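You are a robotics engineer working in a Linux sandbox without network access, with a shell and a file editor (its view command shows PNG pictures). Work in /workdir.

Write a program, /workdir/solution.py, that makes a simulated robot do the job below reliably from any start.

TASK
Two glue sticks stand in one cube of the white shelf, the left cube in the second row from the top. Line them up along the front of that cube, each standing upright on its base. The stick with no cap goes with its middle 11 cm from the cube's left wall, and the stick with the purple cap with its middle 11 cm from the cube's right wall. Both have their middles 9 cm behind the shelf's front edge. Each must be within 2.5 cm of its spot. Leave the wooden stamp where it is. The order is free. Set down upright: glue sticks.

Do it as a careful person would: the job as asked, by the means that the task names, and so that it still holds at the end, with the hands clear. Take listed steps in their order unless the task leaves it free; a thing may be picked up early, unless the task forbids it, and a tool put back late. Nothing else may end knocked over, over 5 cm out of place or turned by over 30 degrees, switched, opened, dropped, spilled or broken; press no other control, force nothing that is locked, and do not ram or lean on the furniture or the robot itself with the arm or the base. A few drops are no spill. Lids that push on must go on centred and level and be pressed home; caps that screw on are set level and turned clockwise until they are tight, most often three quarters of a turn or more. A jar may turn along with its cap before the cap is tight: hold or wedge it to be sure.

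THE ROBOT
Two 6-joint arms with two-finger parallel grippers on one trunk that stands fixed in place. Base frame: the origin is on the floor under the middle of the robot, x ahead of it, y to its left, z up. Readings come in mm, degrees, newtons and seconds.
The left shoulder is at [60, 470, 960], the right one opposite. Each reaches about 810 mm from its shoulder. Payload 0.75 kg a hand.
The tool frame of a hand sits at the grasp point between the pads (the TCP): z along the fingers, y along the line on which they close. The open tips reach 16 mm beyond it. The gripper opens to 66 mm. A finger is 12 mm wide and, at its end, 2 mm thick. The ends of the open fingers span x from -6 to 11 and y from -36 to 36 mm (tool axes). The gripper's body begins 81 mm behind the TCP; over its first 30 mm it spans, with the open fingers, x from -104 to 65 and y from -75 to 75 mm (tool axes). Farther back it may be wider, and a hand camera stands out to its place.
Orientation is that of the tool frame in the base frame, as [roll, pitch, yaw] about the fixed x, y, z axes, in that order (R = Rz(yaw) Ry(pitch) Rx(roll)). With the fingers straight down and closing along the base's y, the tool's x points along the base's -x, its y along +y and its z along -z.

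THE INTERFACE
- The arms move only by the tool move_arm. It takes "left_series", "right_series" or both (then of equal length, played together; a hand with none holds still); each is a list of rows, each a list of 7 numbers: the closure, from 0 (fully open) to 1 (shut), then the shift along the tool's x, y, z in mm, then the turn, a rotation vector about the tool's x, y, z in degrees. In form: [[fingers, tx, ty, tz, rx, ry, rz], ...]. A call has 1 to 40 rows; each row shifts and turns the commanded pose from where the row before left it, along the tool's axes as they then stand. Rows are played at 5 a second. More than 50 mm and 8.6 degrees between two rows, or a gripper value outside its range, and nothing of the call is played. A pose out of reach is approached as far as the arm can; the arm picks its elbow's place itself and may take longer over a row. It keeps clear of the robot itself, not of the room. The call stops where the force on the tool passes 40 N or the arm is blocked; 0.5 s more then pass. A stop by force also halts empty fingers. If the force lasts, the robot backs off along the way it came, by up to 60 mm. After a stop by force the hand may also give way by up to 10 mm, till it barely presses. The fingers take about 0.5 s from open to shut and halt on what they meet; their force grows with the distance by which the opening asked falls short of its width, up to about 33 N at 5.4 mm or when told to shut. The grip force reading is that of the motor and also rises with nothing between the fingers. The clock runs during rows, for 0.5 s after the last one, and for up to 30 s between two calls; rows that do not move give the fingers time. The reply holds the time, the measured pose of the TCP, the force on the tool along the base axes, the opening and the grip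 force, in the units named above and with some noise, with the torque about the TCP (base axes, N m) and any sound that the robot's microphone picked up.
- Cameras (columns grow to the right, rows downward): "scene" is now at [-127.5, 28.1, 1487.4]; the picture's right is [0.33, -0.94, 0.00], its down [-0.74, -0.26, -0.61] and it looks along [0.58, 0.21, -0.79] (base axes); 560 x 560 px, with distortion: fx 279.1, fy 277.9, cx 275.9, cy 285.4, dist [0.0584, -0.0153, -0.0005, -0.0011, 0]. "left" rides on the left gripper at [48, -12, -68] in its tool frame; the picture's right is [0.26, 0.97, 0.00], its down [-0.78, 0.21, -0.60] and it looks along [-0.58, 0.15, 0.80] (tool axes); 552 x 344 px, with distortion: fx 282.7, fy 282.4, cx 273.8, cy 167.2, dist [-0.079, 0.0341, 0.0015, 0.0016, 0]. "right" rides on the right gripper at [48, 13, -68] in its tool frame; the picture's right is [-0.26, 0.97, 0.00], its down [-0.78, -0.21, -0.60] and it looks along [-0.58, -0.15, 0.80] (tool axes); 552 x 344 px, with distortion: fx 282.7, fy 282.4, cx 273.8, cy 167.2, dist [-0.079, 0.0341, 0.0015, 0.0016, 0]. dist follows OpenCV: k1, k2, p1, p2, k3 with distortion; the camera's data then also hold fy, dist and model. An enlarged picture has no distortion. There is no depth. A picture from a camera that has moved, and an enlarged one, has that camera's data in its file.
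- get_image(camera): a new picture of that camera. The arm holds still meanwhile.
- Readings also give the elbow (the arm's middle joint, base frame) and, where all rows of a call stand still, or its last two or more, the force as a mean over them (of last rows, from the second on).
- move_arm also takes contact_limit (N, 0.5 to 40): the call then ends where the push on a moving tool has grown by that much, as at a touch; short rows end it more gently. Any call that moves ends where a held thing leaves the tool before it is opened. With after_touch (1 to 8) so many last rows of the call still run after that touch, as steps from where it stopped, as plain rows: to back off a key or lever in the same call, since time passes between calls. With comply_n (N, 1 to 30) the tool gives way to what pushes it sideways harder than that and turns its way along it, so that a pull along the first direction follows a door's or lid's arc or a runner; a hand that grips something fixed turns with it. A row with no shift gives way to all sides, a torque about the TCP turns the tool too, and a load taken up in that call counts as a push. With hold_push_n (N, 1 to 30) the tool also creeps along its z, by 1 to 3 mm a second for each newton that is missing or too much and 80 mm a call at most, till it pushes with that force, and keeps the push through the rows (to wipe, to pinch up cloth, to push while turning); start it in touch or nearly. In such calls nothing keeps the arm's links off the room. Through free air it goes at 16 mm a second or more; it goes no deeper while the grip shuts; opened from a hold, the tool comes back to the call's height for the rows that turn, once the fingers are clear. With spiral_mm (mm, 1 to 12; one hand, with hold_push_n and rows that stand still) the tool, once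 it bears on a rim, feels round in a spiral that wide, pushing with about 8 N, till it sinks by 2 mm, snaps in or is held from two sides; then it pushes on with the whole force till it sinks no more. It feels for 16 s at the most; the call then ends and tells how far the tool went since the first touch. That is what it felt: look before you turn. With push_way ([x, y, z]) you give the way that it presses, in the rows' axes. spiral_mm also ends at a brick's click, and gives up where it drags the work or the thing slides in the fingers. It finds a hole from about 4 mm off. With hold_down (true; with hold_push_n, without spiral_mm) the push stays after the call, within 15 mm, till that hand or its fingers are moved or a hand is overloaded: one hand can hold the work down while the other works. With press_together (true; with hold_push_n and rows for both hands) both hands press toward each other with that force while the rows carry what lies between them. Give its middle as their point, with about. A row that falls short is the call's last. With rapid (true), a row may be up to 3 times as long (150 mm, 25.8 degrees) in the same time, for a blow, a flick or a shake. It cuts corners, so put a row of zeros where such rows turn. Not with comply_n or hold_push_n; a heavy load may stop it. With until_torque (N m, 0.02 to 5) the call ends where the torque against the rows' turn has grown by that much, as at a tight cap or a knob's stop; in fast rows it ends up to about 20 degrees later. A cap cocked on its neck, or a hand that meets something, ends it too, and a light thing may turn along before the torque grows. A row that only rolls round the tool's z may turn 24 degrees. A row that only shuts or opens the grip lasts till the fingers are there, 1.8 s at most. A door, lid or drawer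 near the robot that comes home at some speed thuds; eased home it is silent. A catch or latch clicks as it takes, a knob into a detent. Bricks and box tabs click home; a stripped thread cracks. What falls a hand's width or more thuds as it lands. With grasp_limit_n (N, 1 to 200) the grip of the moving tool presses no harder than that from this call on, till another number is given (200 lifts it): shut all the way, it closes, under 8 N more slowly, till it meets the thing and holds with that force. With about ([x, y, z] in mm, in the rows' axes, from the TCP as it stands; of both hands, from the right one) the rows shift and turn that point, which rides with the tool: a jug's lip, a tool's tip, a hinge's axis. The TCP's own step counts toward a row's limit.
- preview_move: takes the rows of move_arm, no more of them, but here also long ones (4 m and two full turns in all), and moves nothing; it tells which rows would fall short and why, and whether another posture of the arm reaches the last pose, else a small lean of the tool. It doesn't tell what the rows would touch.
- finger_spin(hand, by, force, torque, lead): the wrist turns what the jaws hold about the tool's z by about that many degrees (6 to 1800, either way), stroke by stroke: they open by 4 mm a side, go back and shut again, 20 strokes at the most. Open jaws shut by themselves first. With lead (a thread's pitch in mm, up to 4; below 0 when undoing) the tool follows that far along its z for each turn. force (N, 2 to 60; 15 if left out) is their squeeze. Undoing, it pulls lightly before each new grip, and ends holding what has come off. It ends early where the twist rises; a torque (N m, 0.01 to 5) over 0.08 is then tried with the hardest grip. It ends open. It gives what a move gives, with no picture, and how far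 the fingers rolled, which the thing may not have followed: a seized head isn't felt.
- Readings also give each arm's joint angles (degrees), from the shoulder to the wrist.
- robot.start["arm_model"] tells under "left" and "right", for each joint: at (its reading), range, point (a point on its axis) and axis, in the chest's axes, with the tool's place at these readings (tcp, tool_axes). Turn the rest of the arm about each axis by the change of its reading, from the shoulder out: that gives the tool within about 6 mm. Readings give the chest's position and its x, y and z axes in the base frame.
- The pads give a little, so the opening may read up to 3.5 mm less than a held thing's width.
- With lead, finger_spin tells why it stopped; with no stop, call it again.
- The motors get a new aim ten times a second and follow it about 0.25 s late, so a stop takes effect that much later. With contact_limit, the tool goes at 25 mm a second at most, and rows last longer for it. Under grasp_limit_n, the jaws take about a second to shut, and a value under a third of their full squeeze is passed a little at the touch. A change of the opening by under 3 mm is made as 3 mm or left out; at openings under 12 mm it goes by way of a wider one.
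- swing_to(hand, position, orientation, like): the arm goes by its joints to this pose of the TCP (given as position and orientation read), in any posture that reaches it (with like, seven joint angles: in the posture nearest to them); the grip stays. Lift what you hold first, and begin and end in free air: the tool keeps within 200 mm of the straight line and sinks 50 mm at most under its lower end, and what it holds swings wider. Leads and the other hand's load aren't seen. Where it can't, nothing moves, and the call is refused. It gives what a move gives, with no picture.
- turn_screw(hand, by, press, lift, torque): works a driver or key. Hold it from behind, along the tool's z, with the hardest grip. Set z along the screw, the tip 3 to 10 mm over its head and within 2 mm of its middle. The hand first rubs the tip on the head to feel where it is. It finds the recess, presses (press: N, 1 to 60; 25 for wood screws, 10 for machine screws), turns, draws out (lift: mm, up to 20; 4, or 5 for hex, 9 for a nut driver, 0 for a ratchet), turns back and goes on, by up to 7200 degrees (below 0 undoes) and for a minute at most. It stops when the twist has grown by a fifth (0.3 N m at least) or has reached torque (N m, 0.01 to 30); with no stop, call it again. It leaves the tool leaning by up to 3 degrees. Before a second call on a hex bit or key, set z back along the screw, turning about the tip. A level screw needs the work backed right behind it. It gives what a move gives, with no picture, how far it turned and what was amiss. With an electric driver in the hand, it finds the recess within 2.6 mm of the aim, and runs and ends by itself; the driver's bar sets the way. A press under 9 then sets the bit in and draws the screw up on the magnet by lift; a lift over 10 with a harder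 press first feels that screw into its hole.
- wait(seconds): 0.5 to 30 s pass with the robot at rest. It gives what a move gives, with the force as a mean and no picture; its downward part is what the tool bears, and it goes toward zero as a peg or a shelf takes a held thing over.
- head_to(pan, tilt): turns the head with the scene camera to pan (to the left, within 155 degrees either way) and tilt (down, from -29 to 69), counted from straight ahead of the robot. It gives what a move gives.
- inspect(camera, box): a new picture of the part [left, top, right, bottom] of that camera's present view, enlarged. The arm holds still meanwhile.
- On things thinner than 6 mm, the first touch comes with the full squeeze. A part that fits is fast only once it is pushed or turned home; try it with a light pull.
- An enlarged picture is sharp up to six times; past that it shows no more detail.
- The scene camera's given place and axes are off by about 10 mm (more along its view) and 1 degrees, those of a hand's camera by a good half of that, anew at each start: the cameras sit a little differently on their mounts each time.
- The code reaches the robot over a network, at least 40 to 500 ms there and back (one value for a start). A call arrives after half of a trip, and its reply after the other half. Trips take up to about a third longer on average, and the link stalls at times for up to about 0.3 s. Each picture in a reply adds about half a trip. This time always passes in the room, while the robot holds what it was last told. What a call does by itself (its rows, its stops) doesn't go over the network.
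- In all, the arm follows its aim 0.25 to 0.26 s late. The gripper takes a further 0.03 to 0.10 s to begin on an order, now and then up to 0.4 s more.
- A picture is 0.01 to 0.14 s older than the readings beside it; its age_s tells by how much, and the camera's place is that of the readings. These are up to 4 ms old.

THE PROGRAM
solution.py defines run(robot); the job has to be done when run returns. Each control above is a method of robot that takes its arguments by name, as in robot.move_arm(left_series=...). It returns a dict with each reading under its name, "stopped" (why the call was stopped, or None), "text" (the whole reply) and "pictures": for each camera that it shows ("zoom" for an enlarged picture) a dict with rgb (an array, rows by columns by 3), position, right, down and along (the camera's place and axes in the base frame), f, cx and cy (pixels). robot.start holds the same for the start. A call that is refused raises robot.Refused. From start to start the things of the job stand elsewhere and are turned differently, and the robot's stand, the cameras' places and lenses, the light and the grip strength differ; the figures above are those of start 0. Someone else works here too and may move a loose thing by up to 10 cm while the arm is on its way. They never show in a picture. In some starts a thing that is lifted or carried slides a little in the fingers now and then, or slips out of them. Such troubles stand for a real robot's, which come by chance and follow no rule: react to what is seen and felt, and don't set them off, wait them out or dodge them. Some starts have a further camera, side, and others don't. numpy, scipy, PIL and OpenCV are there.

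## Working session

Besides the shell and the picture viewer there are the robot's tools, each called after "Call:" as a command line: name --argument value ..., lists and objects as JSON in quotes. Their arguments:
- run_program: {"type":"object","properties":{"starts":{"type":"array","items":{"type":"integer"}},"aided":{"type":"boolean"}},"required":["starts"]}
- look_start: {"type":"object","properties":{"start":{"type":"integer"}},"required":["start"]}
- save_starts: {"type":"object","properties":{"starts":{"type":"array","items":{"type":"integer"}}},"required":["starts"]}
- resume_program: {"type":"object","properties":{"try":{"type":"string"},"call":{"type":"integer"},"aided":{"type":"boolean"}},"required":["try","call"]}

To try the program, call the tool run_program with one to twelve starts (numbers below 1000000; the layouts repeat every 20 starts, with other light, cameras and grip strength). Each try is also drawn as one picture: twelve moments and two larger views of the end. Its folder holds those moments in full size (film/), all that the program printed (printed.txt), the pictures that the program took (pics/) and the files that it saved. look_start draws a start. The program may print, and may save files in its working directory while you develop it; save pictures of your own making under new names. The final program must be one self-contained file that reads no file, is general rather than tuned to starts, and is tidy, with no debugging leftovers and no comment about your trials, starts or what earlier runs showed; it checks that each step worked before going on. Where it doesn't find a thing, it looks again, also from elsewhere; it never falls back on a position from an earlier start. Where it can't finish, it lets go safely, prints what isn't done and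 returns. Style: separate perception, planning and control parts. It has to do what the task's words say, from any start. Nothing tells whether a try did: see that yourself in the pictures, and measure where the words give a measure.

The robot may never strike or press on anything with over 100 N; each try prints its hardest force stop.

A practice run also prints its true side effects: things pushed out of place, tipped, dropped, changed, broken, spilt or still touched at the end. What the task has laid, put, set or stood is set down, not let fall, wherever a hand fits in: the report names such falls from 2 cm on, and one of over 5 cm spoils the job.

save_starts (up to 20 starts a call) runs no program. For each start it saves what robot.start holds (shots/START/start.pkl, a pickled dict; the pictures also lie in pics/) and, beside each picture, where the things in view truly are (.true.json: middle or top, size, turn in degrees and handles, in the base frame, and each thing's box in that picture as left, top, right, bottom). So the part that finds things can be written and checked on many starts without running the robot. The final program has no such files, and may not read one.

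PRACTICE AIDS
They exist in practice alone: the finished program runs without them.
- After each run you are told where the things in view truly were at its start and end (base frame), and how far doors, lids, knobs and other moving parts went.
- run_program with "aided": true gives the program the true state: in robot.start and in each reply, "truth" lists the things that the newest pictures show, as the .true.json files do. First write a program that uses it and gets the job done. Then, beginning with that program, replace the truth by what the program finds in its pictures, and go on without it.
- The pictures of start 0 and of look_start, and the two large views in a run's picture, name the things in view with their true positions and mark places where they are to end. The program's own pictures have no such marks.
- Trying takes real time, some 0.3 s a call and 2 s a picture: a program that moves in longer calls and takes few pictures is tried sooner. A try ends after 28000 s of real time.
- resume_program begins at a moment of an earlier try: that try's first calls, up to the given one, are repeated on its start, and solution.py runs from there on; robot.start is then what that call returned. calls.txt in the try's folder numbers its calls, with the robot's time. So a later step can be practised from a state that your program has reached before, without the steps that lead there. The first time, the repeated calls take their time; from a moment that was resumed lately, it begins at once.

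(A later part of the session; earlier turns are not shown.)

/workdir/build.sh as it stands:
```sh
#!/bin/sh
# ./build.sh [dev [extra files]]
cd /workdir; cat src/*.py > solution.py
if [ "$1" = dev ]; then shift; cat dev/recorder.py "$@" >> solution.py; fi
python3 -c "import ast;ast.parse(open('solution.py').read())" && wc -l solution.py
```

Call:
run_program --starts '[74,75,76,77,78,79,80,81,82,83]'

```text
start 74: the program ran to its end; ended at 162 s after 109 calls; force stops 0; side effects: none; picture: runs/020_start74/film.png
truly, at the start (base frame, mm): glue stick middle [472.0, 2.0, 784.0], turned -1.0 degrees; second left craft shelf cube top [539.0, -122.0, 743.0], turned -90.0 degrees; glue stick middle [367.0, -223.0, 784.0], turned -90.0 degrees; glue cap middle [367.0, -223.0, 813.0], turned -90.0 degrees; glue stick knob middle [367.0, -223.0, 747.0], turned to -0.0 degrees (shut 0.0, open 1800.0); tall glass middle [467.0, -58.0, 1170.0], turned -84.0 degrees; art brush middle [475.0, -77.0, 1222.0], turned -67.0 degrees; art brush middle [485.0, -70.0, 1222.0], turned -35.0 degrees; star stamp middle [467.0, -123.0, 756.0], turned -90.0 degrees; art brush middle [480.0, -43.0, 1220.0], turned 11.0 degrees; art brush middle [489.0, -53.0, 1222.0], turned 13.0 degrees; glue middle [472.0, 2.0, 811.0], slid to 8.0 (shut 0.0, open 20.0); construction paper middle [454.0, -470.0, 743.0], its own corners [[372.0, -360.0, 743.0], [384.0, -588.0, 743.0], [536.0, -581.0, 743.0], [524.0, -352.0, 743.0]], 100% lying open; construction paper middle [461.0, -475.0, 743.0], its own corners [[393.0, -355.0, 743.0], [377.0, -584.0, 743.0], [529.0, -594.0, 743.0], [545.0, -366.0, 743.0]], 100% lying open; construction paper middle [468.0, -480.0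, 744.0], its own corners [[390.0, -367.0, 744.0], [394.0, -596.0, 744.0], [546.0, -593.0, 744.0], [542.0, -364.0, 744.0]], 100% lying open; glue stick knob middle [472.0, 2.0, 747.0], turned to 720.0 degrees (shut 0.0, open 1800.0)
truly, at the end (base frame, mm): glue stick middle [437.0, -62.0, 784.0], turned -40.0 degrees; second left craft shelf cube top [539.0, -122.0, 743.0], turned -90.0 degrees; glue stick middle [437.0, -180.0, 784.0], turned -80.0 degrees; glue cap middle [437.0, -180.0, 813.0], turned -80.0 degrees; glue stick knob middle [437.0, -180.0, 747.0], turned to 0.0 degrees (shut 0.0, open 1800.0); glue middle [437.0, -62.0, 811.0], slid to 8.0 (shut 0.0, open 20.0); tall glass middle [467.0, -58.0, 1170.0], turned -84.0 degrees; star stamp middle [467.0, -123.0, 756.0], turned -90.0 degrees; glue stick knob middle [437.0, -62.0, 747.0], turned to 720.0 degrees (shut 0.0, open 1800.0)
truly, parts that move: glue stick knob turns from 0 (shut) to 1800 (open) degrees: -0 at the start, -0 to -0 on the way, -0 at the end; glue slides from 0 (shut) to 20 (open) mm: 8 at the start, 8 to 8 on the way, 8 at the end; glue stick knob turns from 0 (shut) to 1800 (open) degrees: 720 at the start, 720 to 720 on the way, 720 at the end; glue stick knob turns from 0 (shut) to 1800 (open) degrees: -0 at the start, -0 to -0 on the way, -0 at the end; glue stick knob turns from 0 (shut) to 1800 (open) degrees: 720 at the start, 720 to 720 on the way, 720 at the end; glue stick knob turns from 0 (shut) to 1800 (open) degrees: 720 at the start, 720 to 720 on the way, 720 at the end; glue stick knob turns from 0 (shut) to 1800 (open) degrees: 720 at the start, 720 to 720 on the way, 720 at the end; glue stick knob turns from 0 (shut) to 1800 (open) degrees: 720 at the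 start, 720 to 720 on the way, 720 at the end
Both glue sticks stand on their spots.

start 75: the program ran to its end; ended at 110 s after 66 calls; force stops 0; side effects: none; picture: runs/020_start75/film.png
truly, at the start (base frame, mm): glue stick middle [346.0, 85.0, 784.0], turned 96.0 degrees; second left craft shelf cube top [489.0, -73.0, 743.0], turned -90.0 degrees; glue stick middle [489.0, -135.0, 784.0], turned -90.0 degrees; tall glass middle [417.0, -8.0, 1170.0], turned -84.0 degrees; food box middle [389.0, -428.0, 1126.0], turned -90.0 degrees; art brush middle [425.0, -28.0, 1222.0], turned -67.0 degrees; lid middle [389.0, -428.0, 1155.0], turned -90.0 degrees; glue cap middle [489.0, -135.0, 813.0], turned -90.0 degrees; art brush middle [430.0, 7.0, 1220.0], turned 11.0 degrees; art brush middle [439.0, -3.0, 1222.0], turned 13.0 degrees; glue middle [346.0, 85.0, 811.0], slid to 8.0 (shut 0.0, open 20.0); glue stick knob middle [489.0, -135.0, 747.0], turned to -0.0 degrees (shut 0.0, open 1800.0); glue stick knob middle [346.0, 85.0, 747.0], turned to 720.0 degrees (shut 0.0, open 1800.0); construction paper middle [404.0, -420.0, 743.0], its own corners [[322.0, -310.0, 743.0], [334.0, -538.0, 743.0], [486.0, -531.0, 743.0], [474.0, -302.0, 743.0]], 100% lying open; construction paper middle [411.0, -425.0, 743.0], its own corners [[343.0, -305.0, 743.0], [327.0, -534.0, 743.0], [479.0, -545.0, 743.0], [495.0, -316.0, 743.0]], 100% lying open; construction paper middle [418.0, -430.0, 744.0], its own corners [[340.0, -317.0, 744.0], [344.0, -546.0, 744.0], [496.0, -543.0, 744.0], [492.0, -314.0, 744.0]], 100% lying open
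truly, at the end (base frame, mm): glue stick middle [346.0, 85.0, 784.0], turned 96.0 degrees; second left craft shelf cube top [489.0, -73.0, 743.0], turned -90.0 degrees; glue stick middle [390.0, -139.0, 784.0], turned -89.0 degrees; food box middle [389.0, -428.0, 1126.0], turned -90.0 degrees; glue cap middle [390.0, -139.0, 813.0], turned -89.0 degrees; lid middle [389.0, -428.0, 1155.0], turned -90.0 degrees; glue stick knob middle [390.0, -139.0, 747.0], turned to 0.7 degrees (shut 0.0, open 1800.0); construction paper middle [404.0, -420.0, 743.0], its own corners [[322.0, -310.0, 743.0], [334.0, -538.0, 743.0], [486.0, -531.0, 743.0], [474.0, -302.0, 743.0]], 100% lying open; construction paper middle [411.0, -425.0, 743.0], its own corners [[343.0, -305.0, 743.0], [327.0, -534.0, 743.0], [479.0, -545.0, 743.0], [495.0, -316.0, 743.0]], 100% lying open; construction paper middle [418.0, -430.0, 744.0], its own corners [[340.0, -317.0, 744.0], [344.0, -546.0, 744.0], [496.0, -543.0, 744.0], [492.0, -314.0, 744.0]], 100% lying open; construction paper middle [425.0, -435.0, 744.0], its own corners [[364.0, -312.0, 744.0], [335.0, -540.0, 744.0], [486.0, -558.0, 744.0], [514.0, -330.0, 744.0]], 100% lying open; tall glass middle [417.0, -8.0, 1170.0], turned -84.0 degrees; glue stick knob middle [346.0, 85.0, 747.0], turned to 720.0 degrees (shut 0.0, open 1800.0)
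truly, parts that move: glue slides from 0 (shut) to 20 (open) mm: 8 at the start, 8 to 8 on the way, 8 at the end; glue stick knob turns from 0 (shut) to 1800 (open) degrees: -0 at the start, -0 to -0 on the way, 0 at the end; glue stick knob turns from 0 (shut) to 1800 (open) degrees: 720 at the start, 720 to 720 on the way, 720 at the end; glue stick knob turns from 0 (shut) to 1800 (open) degrees: 720 at the start, 720 to 720 on the way, 720 at the end; glue stick knob turns from 0 (shut) to 1800 (open) degrees: -0 at the start, -0 to -0 on the way, -0 at the end; glue stick knob turns from 0 (shut) to 1800 (open) degrees: -0 at the start, -0 to -0 on the way, -0 at the end; glue stick knob turns from 0 (shut) to 1800 (open) degrees: -0 at the start, -0 to -0 on the way, -0 at the end; glue stick knob turns from 0 (shut) to 1800 (open) degrees: -0 at the start, -0 to -0 on the way, -0 at the end
Not done: the glue stick with no cap does not stand on its spot.

start 76: the program ran to its end; ended at 172 s after 114 calls; force stops 0; side effects: none; picture: runs/020_start76/film.png
truly, at the start (base frame, mm): glue stick middle [492.0, 80.0, 784.0], turned 129.0 degrees; second left craft shelf cube top [589.0, -72.0, 743.0], turned -90.0 degrees; glue stick middle [404.0, -173.0, 784.0], turned -90.0 degrees; glue cap middle [404.0, -173.0, 813.0], turned -90.0 degrees; glue stick knob middle [404.0, -173.0, 747.0], turned to -0.0 degrees (shut 0.0, open 1800.0); star stamp middle [504.0, -73.0, 756.0], turned -90.0 degrees; glue middle [492.0, 80.0, 811.0], slid to 8.0 (shut 0.0, open 20.0); tall glass middle [517.0, -8.0, 1170.0], turned -84.0 degrees; food box middle [489.0, -427.0, 1126.0], turned -90.0 degrees; construction paper middle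 [504.0, -420.0, 743.0], its own corners [[422.0, -310.0, 743.0], [434.0, -538.0, 743.0], [586.0, -531.0, 743.0], [574.0, -302.0, 743.0]], 100% lying open; construction paper middle [511.0, -425.0, 743.0], its own corners [[443.0, -305.0, 743.0], [427.0, -534.0, 743.0], [579.0, -544.0, 743.0], [595.0, -316.0, 743.0]], 100% lying open; glue stick knob middle [492.0, 80.0, 747.0], turned to 720.0 degrees (shut 0.0, open 1800.0); construction paper middle [518.0, -430.0, 744.0], its own corners [[440.0, -317.0, 744.0], [444.0, -546.0, 744.0], [596.0, -543.0, 744.0], [592.0, -314.0, 744.0]], 100% lying open; lid middle [489.0, -427.0, 1155.0], turned -90.0 degrees; construction paper middle [525.0, -435.0, 744.0], its own corners [[464.0, -312.0, 744.0], [435.0, -540.0, 744.0], [586.0, -558.0, 744.0], [614.0, -330.0, 744.0]], 100% lying open; art brush middle [530.0, 7.0, 1220.0], turned 11.0 degrees
truly, at the end (base frame, mm): glue stick middle [490.0, -11.0, 784.0], turned 67.0 degrees; second left craft shelf cube top [589.0, -72.0, 743.0], turned -90.0 degrees; glue stick middle [491.0, -128.0, 784.0], turned -79.0 degrees; food box middle [489.0, -427.0, 1126.0], turned -90.0 degrees; lid middle [489.0, -427.0, 1155.0], turned -90.0 degrees; glue cap middle [491.0, -128.0, 813.0], turned -79.0 degrees; glue stick knob middle [491.0, -128.0, 747.0], turned to 0.0 degrees (shut 0.0, open 1800.0)
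truly, parts that move: glue stick knob turns from 0 (shut) to 1800 (open) degrees: -0 at the start, -0 to -0 on the way, -0 at the end; glue slides from 0 (shut) to 20 (open) mm: 8 at the start, 8 to 8 on the way, 8 at the end; glue stick knob turns from 0 (shut) to 1800 (open) degrees: 720 at the start, 720 to 720 on the way, 720 at the end; glue stick knob turns from 0 (shut) to 1800 (open) degrees: -0 at the start, -0 to -0 on the way, 0 at the end; glue stick knob turns from 0 (shut) to 1800 (open) degrees: 720 at the start, 720 to 720 on the way, 720 at the end; glue stick knob turns from 0 (shut) to 1800 (open) degrees: 720 at the start, 720 to 720 on the way, 720 at the end; glue stick knob turns from 0 (shut) to 1800 (open) degrees: 720 at the start, 720 to 720 on the way, 720 at the end; glue stick knob turns from 0 (shut) to 1800 (open) degrees: 720 at the start, 720 to 720 on the way, 720 at the end
Both glue sticks stand on their spots.

start 77: the program ran to its end; ended at 155 s after 109 calls; force stops 0; side effects: none; picture: runs/020_start77/film.png
truly, at the start (base frame, mm): glue stick middle [519.0, -100.0, 784.0], turned -22.0 degrees; second left craft shelf cube top [539.0, -73.0, 743.0], turned -90.0 degrees; glue stick middle [502.0, -173.0, 784.0], turned -90.0 degrees; tall glass middle [467.0, -8.0, 1170.0], turned -84.0 degrees; glue cap middle [502.0, -173.0, 813.0], turned -90.0 degrees; food box middle [439.0, -428.0, 1126.0], turned -90.0 degrees; lid middle [439.0, -428.0, 1155.0], turned -90.0 degrees; glue middle [519.0, -100.0, 811.0], slid to 8.0 (shut 0.0, open 20.0); art brush middle [475.0, -28.0, 1222.0], turned -67.0 degrees; art brush middle [489.0, -3.0, 1222.0], turned 13.0 degrees; art brush middle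 [480.0, 7.0, 1220.0], turned 11.0 degrees; glue stick knob middle [502.0, -173.0, 747.0], turned to -0.0 degrees (shut 0.0, open 1800.0); glue stick knob middle [519.0, -100.0, 747.0], turned to 720.0 degrees (shut 0.0, open 1800.0); construction paper middle [454.0, -420.0, 743.0], its own corners [[372.0, -310.0, 743.0], [384.0, -538.0, 743.0], [536.0, -531.0, 743.0], [524.0, -302.0, 743.0]], 100% lying open; construction paper middle [461.0, -425.0, 743.0], its own corners [[393.0, -305.0, 743.0], [377.0, -534.0, 743.0], [529.0, -545.0, 743.0], [545.0, -316.0, 743.0]], 100% lying open; ball of yarn middle [595.0, -427.0, 1135.0], turned -89.0 degrees
truly, at the end (base frame, mm): glue stick middle [438.0, -14.0, 784.0], turned -5.0 degrees; second left craft shelf cube top [539.0, -73.0, 743.0], turned -90.0 degrees; glue stick middle [440.0, -130.0, 784.0], turned -70.0 degrees; food box middle [439.0, -428.0, 1126.0], turned -90.0 degrees; glue cap middle [440.0, -130.0, 813.0], turned -70.0 degrees; lid middle [439.0, -428.0, 1155.0], turned -90.0 degrees; glue stick knob middle [440.0, -130.0, 747.0], turned to 0.0 degrees (shut 0.0, open 1800.0); glue middle [438.0, -14.0, 811.0], slid to 8.0 (shut 0.0, open 20.0); construction paper middle [454.0, -420.0, 743.0], its own corners [[372.0, -310.0, 743.0], [384.0, -538.0, 743.0], [536.0, -531.0, 743.0], [524.0, -302.0, 743.0]], 100% lying open; construction paper middle [461.0, -425.0, 743.0], its own corners [[393.0, -305.0, 743.0], [377.0, -534.0, 743.0], [529.0, -545.0, 743.0], [545.0, -316.0, 743.0]], 100% lying open; tall glass middle [467.0, -8.0, 1170.0], turned -84.0 degrees
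truly, parts that move: glue slides from 0 (shut) to 20 (open) mm: 8 at the start, 8 to 8 on the way, 8 at the end; glue stick knob turns from 0 (shut) to 1800 (open) degrees: -0 at the start, -0 to -0 on the way, -0 at the end; glue stick knob turns from 0 (shut) to 1800 (open) degrees: 720 at the start, 720 to 720 on the way, 720 at the end; glue stick knob turns from 0 (shut) to 1800 (open) degrees: -0 at the start, -0 to -0 on the way, 0 at the end; glue stick knob turns from 0 (shut) to 1800 (open) degrees: 720 at the start, 720 to 720 on the way, 720 at the end; glue stick knob turns from 0 (shut) to 1800 (open) degrees: 720 at the start, 720 to 720 on the way, 720 at the end; glue stick knob turns from 0 (shut) to 1800 (open) degrees: 720 at the start, 720 to 720 on the way, 720 at the end; glue stick knob turns from 0 (shut) to 1800 (open) degrees: 720 at the start, 720 to 720 on the way, 720 at the end
Both glue sticks stand on their spots.

start 78: the program ran to its end; ended at 166 s after 112 calls; force stops 0; side effects: none; picture: runs/020_start78/film.png
truly, at the start (base frame, mm): glue stick middle [533.0, -34.0, 784.0], turned -120.0 degrees; second left craft shelf cube top [539.0, -73.0, 743.0], turned -90.0 degrees; glue stick middle [602.0, -173.0, 784.0], turned -90.0 degrees; glue middle [533.0, -34.0, 811.0], slid to 8.0 (shut 0.0, open 20.0); glue stick knob middle [533.0, -34.0, 747.0], turned to 720.0 degrees (shut 0.0, open 1800.0); tall glass middle [467.0, -8.0, 1170.0], turned -84.0 degrees; glue cap middle [602.0, -173.0, 813.0], turned -90.0 degrees; art brush middle [475.0, -28.0, 1222.0], turned -67.0 degrees; food box middle [439.0, -428.0, 1126.0], turned -90.0 degrees; art brush middle [480.0, 7.0, 1220.0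], turned 11.0 degrees; art brush middle [485.0, -20.0, 1222.0], turned -35.0 degrees; construction paper middle [454.0, -420.0, 743.0], its own corners [[372.0, -310.0, 743.0], [384.0, -538.0, 743.0], [536.0, -531.0, 743.0], [524.0, -302.0, 743.0]], 100% lying open; glue stick knob middle [602.0, -173.0, 747.0], turned to -0.0 degrees (shut 0.0, open 1800.0); art brush middle [489.0, -3.0, 1222.0], turned 13.0 degrees; construction paper middle [461.0, -425.0, 743.0], its own corners [[393.0, -305.0, 743.0], [377.0, -534.0, 743.0], [529.0, -545.0, 743.0], [545.0, -316.0, 743.0]], 100% lying open; lid middle [439.0, -428.0, 1155.0], turned -90.0 degrees
truly, at the end (base frame, mm): glue stick middle [435.0, -12.0, 784.0], turned -120.0 degrees; second left craft shelf cube top [539.0, -73.0, 743.0], turned -90.0 degrees; glue stick middle [437.0, -129.0, 784.0], turned -80.0 degrees; food box middle [439.0, -428.0, 1126.0], turned -90.0 degrees; glue cap middle [437.0, -129.0, 813.0], turned -80.0 degrees; lid middle [439.0, -428.0, 1155.0], turned -90.0 degrees; glue stick knob middle [437.0, -129.0, 747.0], turned to 0.4 degrees (shut 0.0, open 1800.0); construction paper middle [454.0, -420.0, 743.0], its own corners [[372.0, -310.0, 743.0], [384.0, -538.0, 743.0], [536.0, -531.0, 743.0], [524.0, -302.0, 743.0]], 100% lying open; construction paper middle [461.0, -425.0, 743.0], its own corners [[393.0, -305.0, 743.0], [377.0, -534.0, 743.0], [529.0, -545.0, 743.0], [545.0, -316.0, 743.0]], 100% lying open; glue middle [435.0, -12.0, 811.0], slid to 8.0 (shut 0.0, open 20.0); construction paper middle [468.0, -430.0, 744.0], its own corners [[390.0, -317.0, 744.0], [394.0, -546.0, 744.0], [546.0, -543.0, 744.0], [542.0, -314.0, 744.0]], 100% lying open; construction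 paper middle [475.0, -435.0, 744.0], its own corners [[414.0, -312.0, 744.0], [385.0, -540.0, 744.0], [536.0, -558.0, 744.0], [564.0, -330.0, 744.0]], 100% lying open
truly, parts that move: glue slides from 0 (shut) to 20 (open) mm: 8 at the start, 8 to 8 on the way, 8 at the end; glue stick knob turns from 0 (shut) to 1800 (open) degrees: 720 at the start, 720 to 720 on the way, 720 at the end; glue stick knob turns from 0 (shut) to 1800 (open) degrees: -0 at the start, -0 to -0 on the way, -0 at the end; glue stick knob turns from 0 (shut) to 1800 (open) degrees: 720 at the start, -0 to 720 on the way, 0.4 at the end; glue stick knob turns from 0 (shut) to 1800 (open) degrees: 720 at the start, 720 to 720 on the way, 720 at the end; glue stick knob turns from 0 (shut) to 1800 (open) degrees: 720 at the start, 720 to 720 on the way, 720 at the end; glue stick knob turns from 0 (shut) to 1800 (open) degrees: 720 at the start, 720 to 720 on the way, 720 at the end; glue stick knob turns from 0 (shut) to 1800 (open) degrees: 720 at the start, 720 to 720 on the way, 720 at the end
Both glue sticks stand on their spots.

start 79: the program ran to its end; ended at 136 s after 101 calls; force stops 0; side effects: none; picture: runs/020_start79/film.png
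truly, at the start (base frame, mm): glue stick middle [503.0, -9.0, 784.0], turned 43.0 degrees; second left craft shelf cube top [489.0, -23.0, 743.0], turned -90.0 degrees; glue stick middle [447.0, -123.0, 784.0], turned -90.0 degrees; tall glass middle [417.0, 42.0, 1170.0], turned -84.0 degrees; glue cap middle [447.0, -123.0, 813.0], turned -90.0 degrees; art brush middle [425.0, 22.0, 1222.0], turned -67.0 degrees; food box middle [389.0, -378.0, 1126.0], turned -90.0 degrees; art brush middle [430.0, 57.0, 1220.0], turned 11.0 degrees; art brush middle [439.0, 47.0, 1222.0], turned 13.0 degrees; lid middle [389.0, -378.0, 1155.0], turned -90.0 degrees; glue stick knob middle [447.0, -123.0, 747.0], turned to -0.0 degrees (shut 0.0, open 1800.0); glue middle [503.0, -9.0, 811.0], slid to 8.0 (shut 0.0, open 20.0); glue stick knob middle [503.0, -9.0, 747.0], turned to 720.0 degrees (shut 0.0, open 1800.0); ball of yarn middle [546.0, -377.0, 1135.0], turned -89.0 degrees; star stamp middle [547.0, -23.0, 756.0], turned -90.0 degrees; construction paper middle [404.0, -370.0, 743.0], its own corners [[322.0, -260.0, 743.0], [334.0, -488.0, 743.0], [486.0, -481.0, 743.0], [474.0, -252.0, 743.0]], 100% lying open
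truly, at the end (base frame, mm): glue stick middle [389.0, 39.0, 784.0], turned 53.0 degrees; second left craft shelf cube top [489.0, -23.0, 743.0], turned -90.0 degrees; glue stick middle [386.0, -78.0, 784.0], turned -80.0 degrees; food box middle [389.0, -378.0, 1126.0], turned -90.0 degrees; lid middle [389.0, -378.0, 1155.0], turned -90.0 degrees; glue cap middle [386.0, -78.0, 813.0], turned -80.0 degrees; construction paper middle [404.0, -370.0, 743.0], its own corners [[322.0, -260.0, 743.0], [334.0, -488.0, 743.0], [486.0, -481.0, 743.0], [474.0, -252.0, 743.0]], 100% lying open; tall glass middle [417.0, 42.0, 1170.0], turned -84.0 degrees; construction paper middle [411.0, -375.0, 743.0], its own corners [[343.0, -255.0, 743.0], [327.0, -484.0, 743.0], [479.0, -495.0, 743.0], [495.0, -266.0, 743.0]], 100% lying open; glue middle [389.0, 39.0, 811.0], slid to 8.0 (shut 0.0, open 20.0); construction paper middle [418.0, -380.0, 744.0], its own corners [[340.0, -267.0, 744.0], [344.0, -496.0, 744.0], [496.0, -493.0, 744.0], [492.0, -264.0, 744.0]], 100% lying open; construction paper middle [425.0, -385.0, 744.0], its own corners [[364.0, -262.0, 744.0], [335.0, -490.0, 744.0], [486.0, -508.0, 744.0], [514.0, -280.0, 744.0]], 100% lying open; glue stick knob middle [386.0, -78.0, 747.0], turned to 0.1 degrees (shut 0.0, open 1800.0); glue stick knob middle [389.0, 39.0, 747.0], turned to 720.2 degrees (shut 0.0, open 1800.0); art brush middle [430.0, 57.0, 1220.0], turned 11.0 degrees; art brush middle [439.0, 47.0, 1222.0], turned 13.0 degrees
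truly, parts that move: glue stick knob turns from 0 (shut) to 1800 (open) degrees: -0 at the start, -0 to -0 on the way, -0 at the end; glue slides from 0 (shut) to 20 (open) mm: 8 at the start, 8 to 8 on the way, 8 at the end; glue stick knob turns from 0 (shut) to 1800 (open) degrees: 720 at the start, 720 to 720 on the way, 720 at the end; glue stick knob turns from 0 (shut) to 1800 (open) degrees: -0 at the start, -0 to -0 on the way, -0 at the end; glue stick knob turns from 0 (shut) to 1800 (open) degrees: 720 at the start, 720 to 720 on the way, 720 at the end; glue stick knob turns from 0 (shut) to 1800 (open) degrees: 720 at the start, 720 to 720 on the way, 720 at the end; glue stick knob turns from 0 (shut) to 1800 (open) degrees: 720 at the start, 720 to 720 on the way, 720 at the end; glue stick knob turns from 0 (shut) to 1800 (open) degrees: 720 at the start, 720 to 720 on the way, 720 at the end
Both glue sticks stand on their spots.

start 80: the program ran to its end; ended at 190 s after 108 calls; force stops 0; side effects: none; picture: runs/020_start80/film.png
truly, at the start (base frame, mm): glue stick middle [556.0, 104.0, 784.0], turned -10.0 degrees; second left craft shelf cube top [539.0, 128.0, 743.0], turned -90.0 degrees; glue stick middle [583.0, 27.0, 784.0], turned -90.0 degrees; tall glass middle [467.0, 192.0, 1170.0], turned -84.0 degrees; art brush middle [480.0, 207.0, 1220.0], turned 11.0 degrees; art brush middle [475.0, 173.0, 1222.0], turned -67.0 degrees; art brush middle [489.0, 197.0, 1222.0], turned 13.0 degrees; art brush middle [485.0, 180.0, 1222.0], turned -35.0 degrees; construction paper middle [475.0, -235.0, 744.0], its own corners [[414.0, -112.0, 744.0], [385.0, -340.0, 744.0], [536.0, -358.0, 744.0], [564.0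, -130.0, 744.0]], 100% lying open; construction paper middle [468.0, -230.0, 744.0], its own corners [[390.0, -117.0, 744.0], [394.0, -346.0, 744.0], [546.0, -343.0, 744.0], [542.0, -114.0, 744.0]], 100% lying open; construction paper middle [461.0, -225.0, 743.0], its own corners [[393.0, -105.0, 743.0], [377.0, -334.0, 743.0], [529.0, -344.0, 743.0], [545.0, -116.0, 743.0]], 100% lying open; construction paper middle [454.0, -220.0, 743.0], its own corners [[372.0, -110.0, 743.0], [384.0, -338.0, 743.0], [536.0, -331.0, 743.0], [524.0, -102.0, 743.0]], 100% lying open; food box middle [439.0, -227.0, 1126.0], turned -90.0 degrees; glue middle [556.0, 104.0, 811.0], slid to 8.0 (shut 0.0, open 20.0); lid middle [439.0, -227.0, 1155.0], turned -90.0 degrees; glue stick knob middle [556.0, 104.0, 747.0], turned to 720.0 degrees (shut 0.0, open 1800.0)
truly, at the end (base frame, mm): glue stick middle [439.0, 185.0, 784.0], turned -14.0 degrees; second left craft shelf cube top [539.0, 128.0, 743.0], turned -90.0 degrees; glue stick middle [435.0, 68.0, 784.0], turned -80.0 degrees; food box middle [439.0, -227.0, 1126.0], turned -90.0 degrees; lid middle [439.0, -227.0, 1155.0], turned -90.0 degrees; glue middle [439.0, 185.0, 811.0], slid to 8.0 (shut 0.0, open 20.0); tall glass middle [467.0, 192.0, 1170.0], turned -84.0 degrees; glue stick knob middle [439.0, 185.0, 747.0], turned to 719.9 degrees (shut 0.0, open 1800.0); glue cap middle [435.0, 68.0, 813.0], turned -80.0 degrees; construction paper middle [454.0, -220.0, 743.0], its own corners [[372.0, -110.0, 743.0], [384.0, -338.0, 743.0], [536.0, -331.0, 743.0], [524.0, -102.0, 743.0]], 100% lying open; construction paper middle [461.0, -225.0, 743.0], its own corners [[393.0, -105.0, 743.0], [377.0, -334.0,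 743.0], [529.0, -344.0, 743.0], [545.0, -116.0, 743.0]], 100% lying open; art brush middle [480.0, 207.0, 1220.0], turned 11.0 degrees; construction paper middle [468.0, -230.0, 744.0], its own corners [[390.0, -117.0, 744.0], [394.0, -346.0, 744.0], [546.0, -343.0, 744.0], [542.0, -114.0, 744.0]], 100% lying open; art brush middle [475.0, 173.0, 1222.0], turned -67.0 degrees; construction paper middle [475.0, -235.0, 744.0], its own corners [[414.0, -112.0, 744.0], [385.0, -340.0, 744.0], [536.0, -358.0, 744.0], [564.0, -130.0, 744.0]], 100% lying open; glue stick knob middle [435.0, 68.0, 747.0], turned to 0.2 degrees (shut 0.0, open 1800.0)
truly, parts that move: glue slides from 0 (shut) to 20 (open) mm: 8 at the start, 8 to 8 on the way, 8 at the end; glue stick knob turns from 0 (shut) to 1800 (open) degrees: 720 at the start, 719.9 to 720 on the way, 719.9 at the end; glue stick knob turns from 0 (shut) to 1800 (open) degrees: 720 at the start, 720 to 720 on the way, 720 at the end; glue stick knob turns from 0 (shut) to 1800 (open) degrees: -0 at the start, -0 to -0 on the way, 0 at the end; glue stick knob turns from 0 (shut) to 1800 (open) degrees: 720 at the start, 720 to 720 on the way, 720 at the end; glue stick knob turns from 0 (shut) to 1800 (open) degrees: 720 at the start, 720 to 720 on the way, 720 at the end; glue stick knob turns from 0 (shut) to 1800 (open) degrees: 720 at the start, 720 to 720 on the way, 720 at the end; glue stick knob turns from 0 (shut) to 1800 (open) degrees: 720 at the start, 720 to 720 on the way, 720 at the end
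Both glue sticks stand on their spots.

start 81: the program ran to its end; ended at 170 s after 106 calls; force stops 0; side effects: none; picture: runs/020_start81/film.png
truly, at the start (base frame, mm): glue stick middle [586.0, -18.0, 784.0], turned -147.0 degrees; second left craft shelf cube top [539.0, -123.0, 743.0], turned -90.0 degrees; glue stick middle [505.0, -223.0, 784.0], turned -90.0 degrees; tall glass middle [467.0, -58.0, 1170.0], turned -84.0 degrees; glue cap middle [505.0, -223.0, 813.0], turned -90.0 degrees; art brush middle [475.0, -78.0, 1222.0], turned -67.0 degrees; food box middle [439.0, -478.0, 1126.0], turned -90.0 degrees; art brush middle [485.0, -70.0, 1222.0], turned -35.0 degrees; glue stick knob middle [505.0, -223.0, 747.0], turned to -0.0 degrees (shut 0.0, open 1800.0); art brush middle [480.0, -43.0, 1220.0], turned 11.0 degrees; art brush middle [489.0, -53.0, 1222.0], turned 13.0 degrees; lid middle [439.0, -478.0, 1155.0], turned -90.0 degrees; glue middle [586.0, -18.0, 811.0], slid to 8.0 (shut 0.0, open 20.0); construction paper middle [454.0, -470.0, 743.0], its own corners [[372.0, -360.0, 743.0], [384.0, -588.0, 743.0], [536.0, -581.0, 743.0], [524.0, -352.0, 743.0]], 100% lying open; star stamp middle [605.0, -123.0, 756.0], turned -90.0 degrees; construction paper middle [461.0, -475.0, 743.0], its own corners [[393.0, -355.0, 743.0], [377.0, -584.0, 743.0], [529.0, -595.0, 743.0], [545.0, -366.0, 743.0]], 100% lying open
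truly, at the end (base frame, mm): glue stick middle [438.0, -63.0, 784.0], turned -167.0 degrees; second left craft shelf cube top [539.0, -123.0, 743.0], turned -90.0 degrees; glue stick middle [440.0, -180.0, 784.0], turned -90.0 degrees; glue cap middle [440.0, -180.0, 813.0], turned -90.0 degrees; food box middle [439.0, -478.0, 1126.0], turned -90.0 degrees; glue stick knob middle [440.0, -180.0, 747.0], turned to 0.0 degrees (shut 0.0, open 1800.0); lid middle [439.0, -478.0, 1155.0], turned -90.0 degrees; glue middle [438.0, -63.0, 811.0], slid to 8.0 (shut 0.0, open 20.0); tall glass middle [467.0, -58.0, 1170.0], turned -84.0 degrees; glue stick knob middle [438.0, -63.0, 747.0], turned to 719.8 degrees (shut 0.0, open 1800.0); art brush middle [475.0, -78.0, 1222.0], turned -67.0 degrees
truly, parts that move: glue stick knob turns from 0 (shut) to 1800 (open) degrees: -0 at the start, -0 to -0 on the way, 0 at the end; glue slides from 0 (shut) to 20 (open) mm: 8 at the start, 8 to 8 on the way, 8 at the end; glue stick knob turns from 0 (shut) to 1800 (open) degrees: -0 at the start, -0 to -0 on the way, 0 at the end; glue stick knob turns from 0 (shut) to 1800 (open) degrees: 720 at the start, 720 to 720 on the way, 720 at the end; glue stick knob turns from 0 (shut) to 1800 (open) degrees: 0 at the start, 0 to 0 on the way, 0 at the end; glue stick knob turns from 0 (shut) to 1800 (open) degrees: 0 at the start, 0 to 0 on the way, 0 at the end; glue stick knob turns from 0 (shut) to 1800 (open) degrees: 0 at the start, 0 to 0 on the way, 0 at the end; glue stick knob turns from 0 (shut) to 1800 (open) degrees: 0 at the start, 0 to 0 on the way, 0 at the end
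Both glue sticks stand on their spots.

start 82: the program ran to its end; ended at 159 s after 103 calls; force stops 0; side effects: none; picture: runs/020_start82/film.png
truly, at the start (base frame, mm): glue stick middle [462.0, -57.0, 784.0], turned -165.0 degrees; glue stick middle [450.0, -173.0, 784.0], turned -90.0 degrees; glue cap middle [450.0, -173.0, 813.0], turned -90.0 degrees; glue stick knob middle [450.0, -173.0, 747.0], turned to -0.0 degrees (shut 0.0, open 1800.0); tall glass middle [417.0, -8.0, 1170.0], turned -84.0 degrees; food box middle [389.0, -427.0, 1126.0], turned -90.0 degrees; construction paper middle [404.0, -420.0, 743.0], its own corners [[322.0, -310.0, 743.0], [334.0, -538.0, 743.0], [486.0, -531.0, 743.0], [474.0, -302.0, 743.0]], 100% lying open; construction paper middle [411.0, -425.0, 743.0], its own corners [[343.0, -305.0, 743.0], [327.0, -534.0, 743.0], [479.0, -544.0, 743.0], [495.0, -316.0, 743.0]], 100% lying open; construction paper middle [418.0, -430.0, 744.0], its own corners [[340.0, -317.0, 744.0], [344.0, -546.0, 744.0], [496.0, -543.0, 744.0], [492.0, -314.0, 744.0]], 100% lying open; lid middle [389.0, -427.0, 1155.0], turned -90.0 degrees; construction paper middle [425.0, -435.0, 744.0], its own corners [[364.0, -312.0, 744.0], [335.0, -540.0, 744.0], [486.0, -558.0, 744.0], [514.0, -330.0, 744.0]], 100% lying open; star stamp middle [550.0, -73.0, 756.0], turned -90.0 degrees; art brush middle [425.0, -27.0, 1222.0], turned -67.0 degrees; art brush middle [435.0, -20.0, 1222.0], turned -35.0 degrees; art brush middle [430.0, 7.0, 1220.0], turned 11.0 degrees; art brush middle [439.0, -3.0, 1222.0], turned 13.0 degrees
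truly, at the end (base frame, mm): glue stick middle [390.0, -12.0, 784.0], turned -154.0 degrees; second left craft shelf cube top [489.0, -72.0, 743.0], turned -90.0 degrees; glue stick middle [390.0, -131.0, 784.0], turned -79.0 degrees; food box middle [389.0, -427.0, 1126.0], turned -90.0 degrees; lid middle [389.0, -427.0, 1155.0], turned -90.0 degrees; glue cap middle [390.0, -131.0, 813.0], turned -79.0 degrees; glue stick knob middle [390.0, -131.0, 747.0], turned to -0.0 degrees (shut 0.0, open 1800.0); construction paper middle [404.0, -420.0, 743.0], its own corners [[322.0, -310.0, 743.0], [334.0, -538.0, 743.0], [486.0, -531.0, 743.0], [474.0, -302.0, 743.0]], 100% lying open; construction paper middle [411.0, -425.0, 743.0], its own corners [[343.0, -305.0, 743.0], [327.0, -534.0, 743.0], [479.0, -544.0, 743.0], [495.0, -316.0, 743.0]], 100% lying open; construction paper middle [418.0, -430.0, 744.0], its own corners [[340.0, -317.0, 744.0], [344.0, -546.0, 744.0], [496.0, -543.0, 744.0], [492.0, -314.0, 744.0]], 100% lying open; construction paper middle [425.0, -435.0, 744.0], its own corners [[364.0, -312.0, 744.0], [335.0, -540.0, 744.0], [486.0, -558.0, 744.0], [514.0, -330.0, 744.0]], 100% lying open; tall glass middle [417.0, -8.0, 1170.0], turned -84.0 degrees; glue stick knob middle [390.0, -12.0, 747.0], turned to 719.6 degrees (shut 0.0, open 1800.0); art brush middle [425.0, -27.0, 1222.0], turned -67.0 degrees; ball of yarn middle [546.0, -427.0, 1135.0], turned -89.0 degrees
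truly, parts that move: glue stick knob turns from 0 (shut) to 1800 (open) degrees: -0 at the start, -0 to -0 on the way, -0 at the end; glue slides from 0 (shut) to 20 (open) mm: 8 at the start, 8 to 8 on the way, 8 at the end; glue stick knob turns from 0 (shut) to 1800 (open) degrees: -0 at the start, -0 to -0 on the way, -0 at the end; glue stick knob turns from 0 (shut) to 1800 (open) degrees: 720 at the start, 720 to 720 on the way, 720 at the end; glue stick knob turns from 0 (shut) to 1800 (open) degrees: 720 at the start, 720 to 720 on the way, 720 at the end; glue stick knob turns from 0 (shut) to 1800 (open) degrees: 720 at the start, 720 to 720 on the way, 720 at the end; glue stick knob turns from 0 (shut) to 1800 (open) degrees: 720 at the start, 720 to 720 on the way, 720 at the end; glue stick knob turns from 0 (shut) to 1800 (open) degrees: 720 at the start, 720 to 720 on the way, 720 at the end
Both glue sticks stand on their spots.

start 83: the program ran to its end; ended at 160 s after 106 calls; force stops 0; side effects: none; picture: runs/020_start83/film.png
truly, at the start (base frame, mm): glue stick middle [548.0, 55.0, 784.0], turned -12.0 degrees; second left craft shelf cube top [539.0, -72.0, 743.0], turned -90.0 degrees; glue stick middle [539.0, -204.0, 784.0], turned -90.0 degrees; glue cap middle [539.0, -204.0, 813.0], turned -90.0 degrees; tall glass middle [467.0, -8.0, 1170.0], turned -84.0 degrees; glue stick knob middle [539.0, -204.0, 747.0], turned to -0.0 degrees (shut 0.0, open 1800.0); construction paper middle [454.0, -420.0, 743.0], its own corners [[372.0, -310.0, 743.0], [384.0, -538.0, 743.0], [536.0, -531.0, 743.0], [524.0, -302.0, 743.0]], 100% lying open; construction paper middle [461.0, -425.0, 743.0], its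 own corners [[393.0, -305.0, 743.0], [377.0, -534.0, 743.0], [529.0, -544.0, 743.0], [545.0, -316.0, 743.0]], 100% lying open; construction paper middle [468.0, -430.0, 744.0], its own corners [[390.0, -317.0, 744.0], [394.0, -546.0, 744.0], [546.0, -543.0, 744.0], [542.0, -314.0, 744.0]], 100% lying open; glue middle [548.0, 55.0, 811.0], slid to 8.0 (shut 0.0, open 20.0); construction paper middle [475.0, -435.0, 744.0], its own corners [[414.0, -312.0, 744.0], [385.0, -540.0, 744.0], [536.0, -558.0, 744.0], [564.0, -330.0, 744.0]], 100% lying open; glue stick knob middle [548.0, 55.0, 747.0], turned to 720.0 degrees (shut 0.0, open 1800.0)
truly, at the end (base frame, mm): glue stick middle [436.0, -14.0, 784.0], turned -50.0 degrees; second left craft shelf cube top [539.0, -72.0, 743.0], turned -90.0 degrees; glue stick middle [436.0, -132.0, 784.0], turned -80.0 degrees; glue cap middle [436.0, -132.0, 813.0], turned -80.0 degrees; glue stick knob middle [436.0, -132.0, 747.0], turned to 0.0 degrees (shut 0.0, open 1800.0); construction paper middle [454.0, -420.0, 743.0], its own corners [[372.0, -310.0, 743.0], [384.0, -538.0, 743.0], [536.0, -531.0, 743.0], [524.0, -302.0, 743.0]], 100% lying open; glue middle [436.0, -14.0, 811.0], slid to 8.0 (shut 0.0, open 20.0); construction paper middle [461.0, -425.0, 743.0], its own corners [[393.0, -305.0, 743.0], [377.0, -534.0, 743.0], [529.0, -544.0, 743.0], [545.0, -316.0, 743.0]], 100% lying open; construction paper middle [468.0, -430.0, 744.0], its own corners [[390.0, -317.0, 744.0], [394.0, -546.0, 744.0], [546.0, -543.0, 744.0], [542.0, -314.0, 744.0]], 100% lying open
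truly, parts that move: glue stick knob turns from 0 (shut) to 1800 (open) degrees: -0 at the start, -0 to -0 on the way, 0 at the end; glue slides from 0 (shut) to 20 (open) mm: 8 at the start, 8 to 8 on the way, 8 at the end; glue stick knob turns from 0 (shut) to 1800 (open) degrees: 720 at the start, 720 to 720 on the way, 720 at the end; glue stick knob turns from 0 (shut) to 1800 (open) degrees: -0 at the start, -0 to -0 on the way, 0 at the end; glue stick knob turns from 0 (shut) to 1800 (open) degrees: 0 at the start, 0 to 0 on the way, 0 at the end; glue stick knob turns from 0 (shut) to 1800 (open) degrees: 0 at the start, 0 to 0 on the way, 0 at the end; glue stick knob turns from 0 (shut) to 1800 (open) degrees: 0 at the start, 0 to 0 on the way, 0 at the end; glue stick knob turns from 0 (shut) to 1800 (open) degrees: 0 at the start, 0 to 0 on the way, 0 at the end
Both glue sticks stand on their spots.
```

```bash
cd /workdir && ./build.sh dev
```

```text
1372 solution.py
```

Call:
run_program --starts '[75]' --aided true

```text
start 75: the program ran to its end; ended at 155 s after 112 calls; force stops 0; side effects: none; picture: runs/021_start75/film.png
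truly, at the start (base frame, mm): glue stick middle [346.0, 85.0, 784.0], turned 96.0 degrees; second left craft shelf cube top [489.0, -73.0, 743.0], turned -90.0 degrees; glue stick middle [489.0, -135.0, 784.0], turned -90.0 degrees; tall glass middle [417.0, -8.0, 1170.0], turned -84.0 degrees; food box middle [389.0, -428.0, 1126.0], turned -90.0 degrees; art brush middle [425.0, -28.0, 1222.0], turned -67.0 degrees; lid middle [389.0, -428.0, 1155.0], turned -90.0 degrees; glue cap middle [489.0, -135.0, 813.0], turned -90.0 degrees; art brush middle [430.0, 7.0, 1220.0], turned 11.0 degrees; art brush middle [439.0, -3.0, 1222.0], turned 13.0 degrees; glue middle [346.0, 85.0, 811.0], slid to 8.0 (shut 0.0, open 20.0); glue stick knob middle [489.0, -135.0, 747.0], turned to -0.0 degrees (shut 0.0, open 1800.0); glue stick knob middle [346.0, 85.0, 747.0], turned to 720.0 degrees (shut 0.0, open 1800.0); construction paper middle [404.0, -420.0, 743.0], its own corners [[322.0, -310.0, 743.0], [334.0, -538.0, 743.0], [486.0, -531.0, 743.0], [474.0, -302.0, 743.0]], 100% lying open; construction paper middle [411.0, -425.0, 743.0], its own corners [[343.0, -305.0, 743.0], [327.0, -534.0, 743.0], [479.0, -545.0, 743.0], [495.0, -316.0, 743.0]], 100% lying open; construction paper middle [418.0, -430.0, 744.0], its own corners [[340.0, -317.0, 744.0], [344.0, -546.0, 744.0], [496.0, -543.0, 744.0], [492.0, -314.0, 744.0]], 100% lying open
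truly, at the end (base frame, mm): glue stick middle [388.0, -12.0, 784.0], turned 35.0 degrees; second left craft shelf cube top [489.0, -73.0, 743.0], turned -90.0 degrees; glue stick middle [390.0, -131.0, 784.0], turned -89.0 degrees; food box middle [389.0, -428.0, 1126.0], turned -90.0 degrees; glue cap middle [390.0, -131.0, 813.0], turned -89.0 degrees; lid middle [389.0, -428.0, 1155.0], turned -90.0 degrees; glue stick knob middle [390.0, -131.0, 747.0], turned to 0.7 degrees (shut 0.0, open 1800.0); construction paper middle [404.0, -420.0, 743.0], its own corners [[322.0, -310.0, 743.0], [334.0, -538.0, 743.0], [486.0, -531.0, 743.0], [474.0, -302.0, 743.0]], 100% lying open; construction paper middle [411.0, -425.0, 743.0], its own corners [[343.0, -305.0, 743.0], [327.0, -534.0, 743.0], [479.0, -545.0, 743.0], [495.0, -316.0, 743.0]], 100% lying open; glue middle [388.0, -12.0, 811.0], slid to 8.0 (shut 0.0, open 20.0); construction paper middle [418.0, -430.0, 744.0], its own corners [[340.0, -317.0, 744.0], [344.0, -546.0, 744.0], [496.0, -543.0, 744.0], [492.0, -314.0, 744.0]], 100% lying open; construction paper middle [425.0, -435.0, 744.0], its own corners [[364.0, -312.0, 744.0], [335.0, -540.0, 744.0], [486.0, -558.0, 744.0], [514.0, -330.0, 744.0]], 100% lying open; tall glass middle [417.0, -8.0, 1170.0], turned -84.0 degrees; glue stick knob middle [388.0, -12.0, 747.0], turned to 720.0 degrees (shut 0.0, open 1800.0)
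truly, parts that move: glue slides from 0 (shut) to 20 (open) mm: 8 at the start, 8 to 8 on the way, 8 at the end; glue stick knob turns from 0 (shut) to 1800 (open) degrees: -0 at the start, -0 to -0 on the way, 0 at the end; glue stick knob turns from 0 (shut) to 1800 (open) degrees: 720 at the start, 720 to 720 on the way, 720 at the end; glue stick knob turns from 0 (shut) to 1800 (open) degrees: 720 at the start, 720 to 720 on the way, 720 at the end; glue stick knob turns from 0 (shut) to 1800 (open) degrees: 0 at the start, 0 to 0 on the way, 0 at the end; glue stick knob turns from 0 (shut) to 1800 (open) degrees: 0 at the start, 0 to 0 on the way, 0 at the end; glue stick knob turns from 0 (shut) to 1800 (open) degrees: 0 at the start, 0 to 0 on the way, 0 at the end; glue stick knob turns from 0 (shut) to 1800 (open) degrees: 0 at the start, 0 to 0 on the way, 0 at the end
Both glue sticks stand on their spots.
calls 112 cpu 21
```

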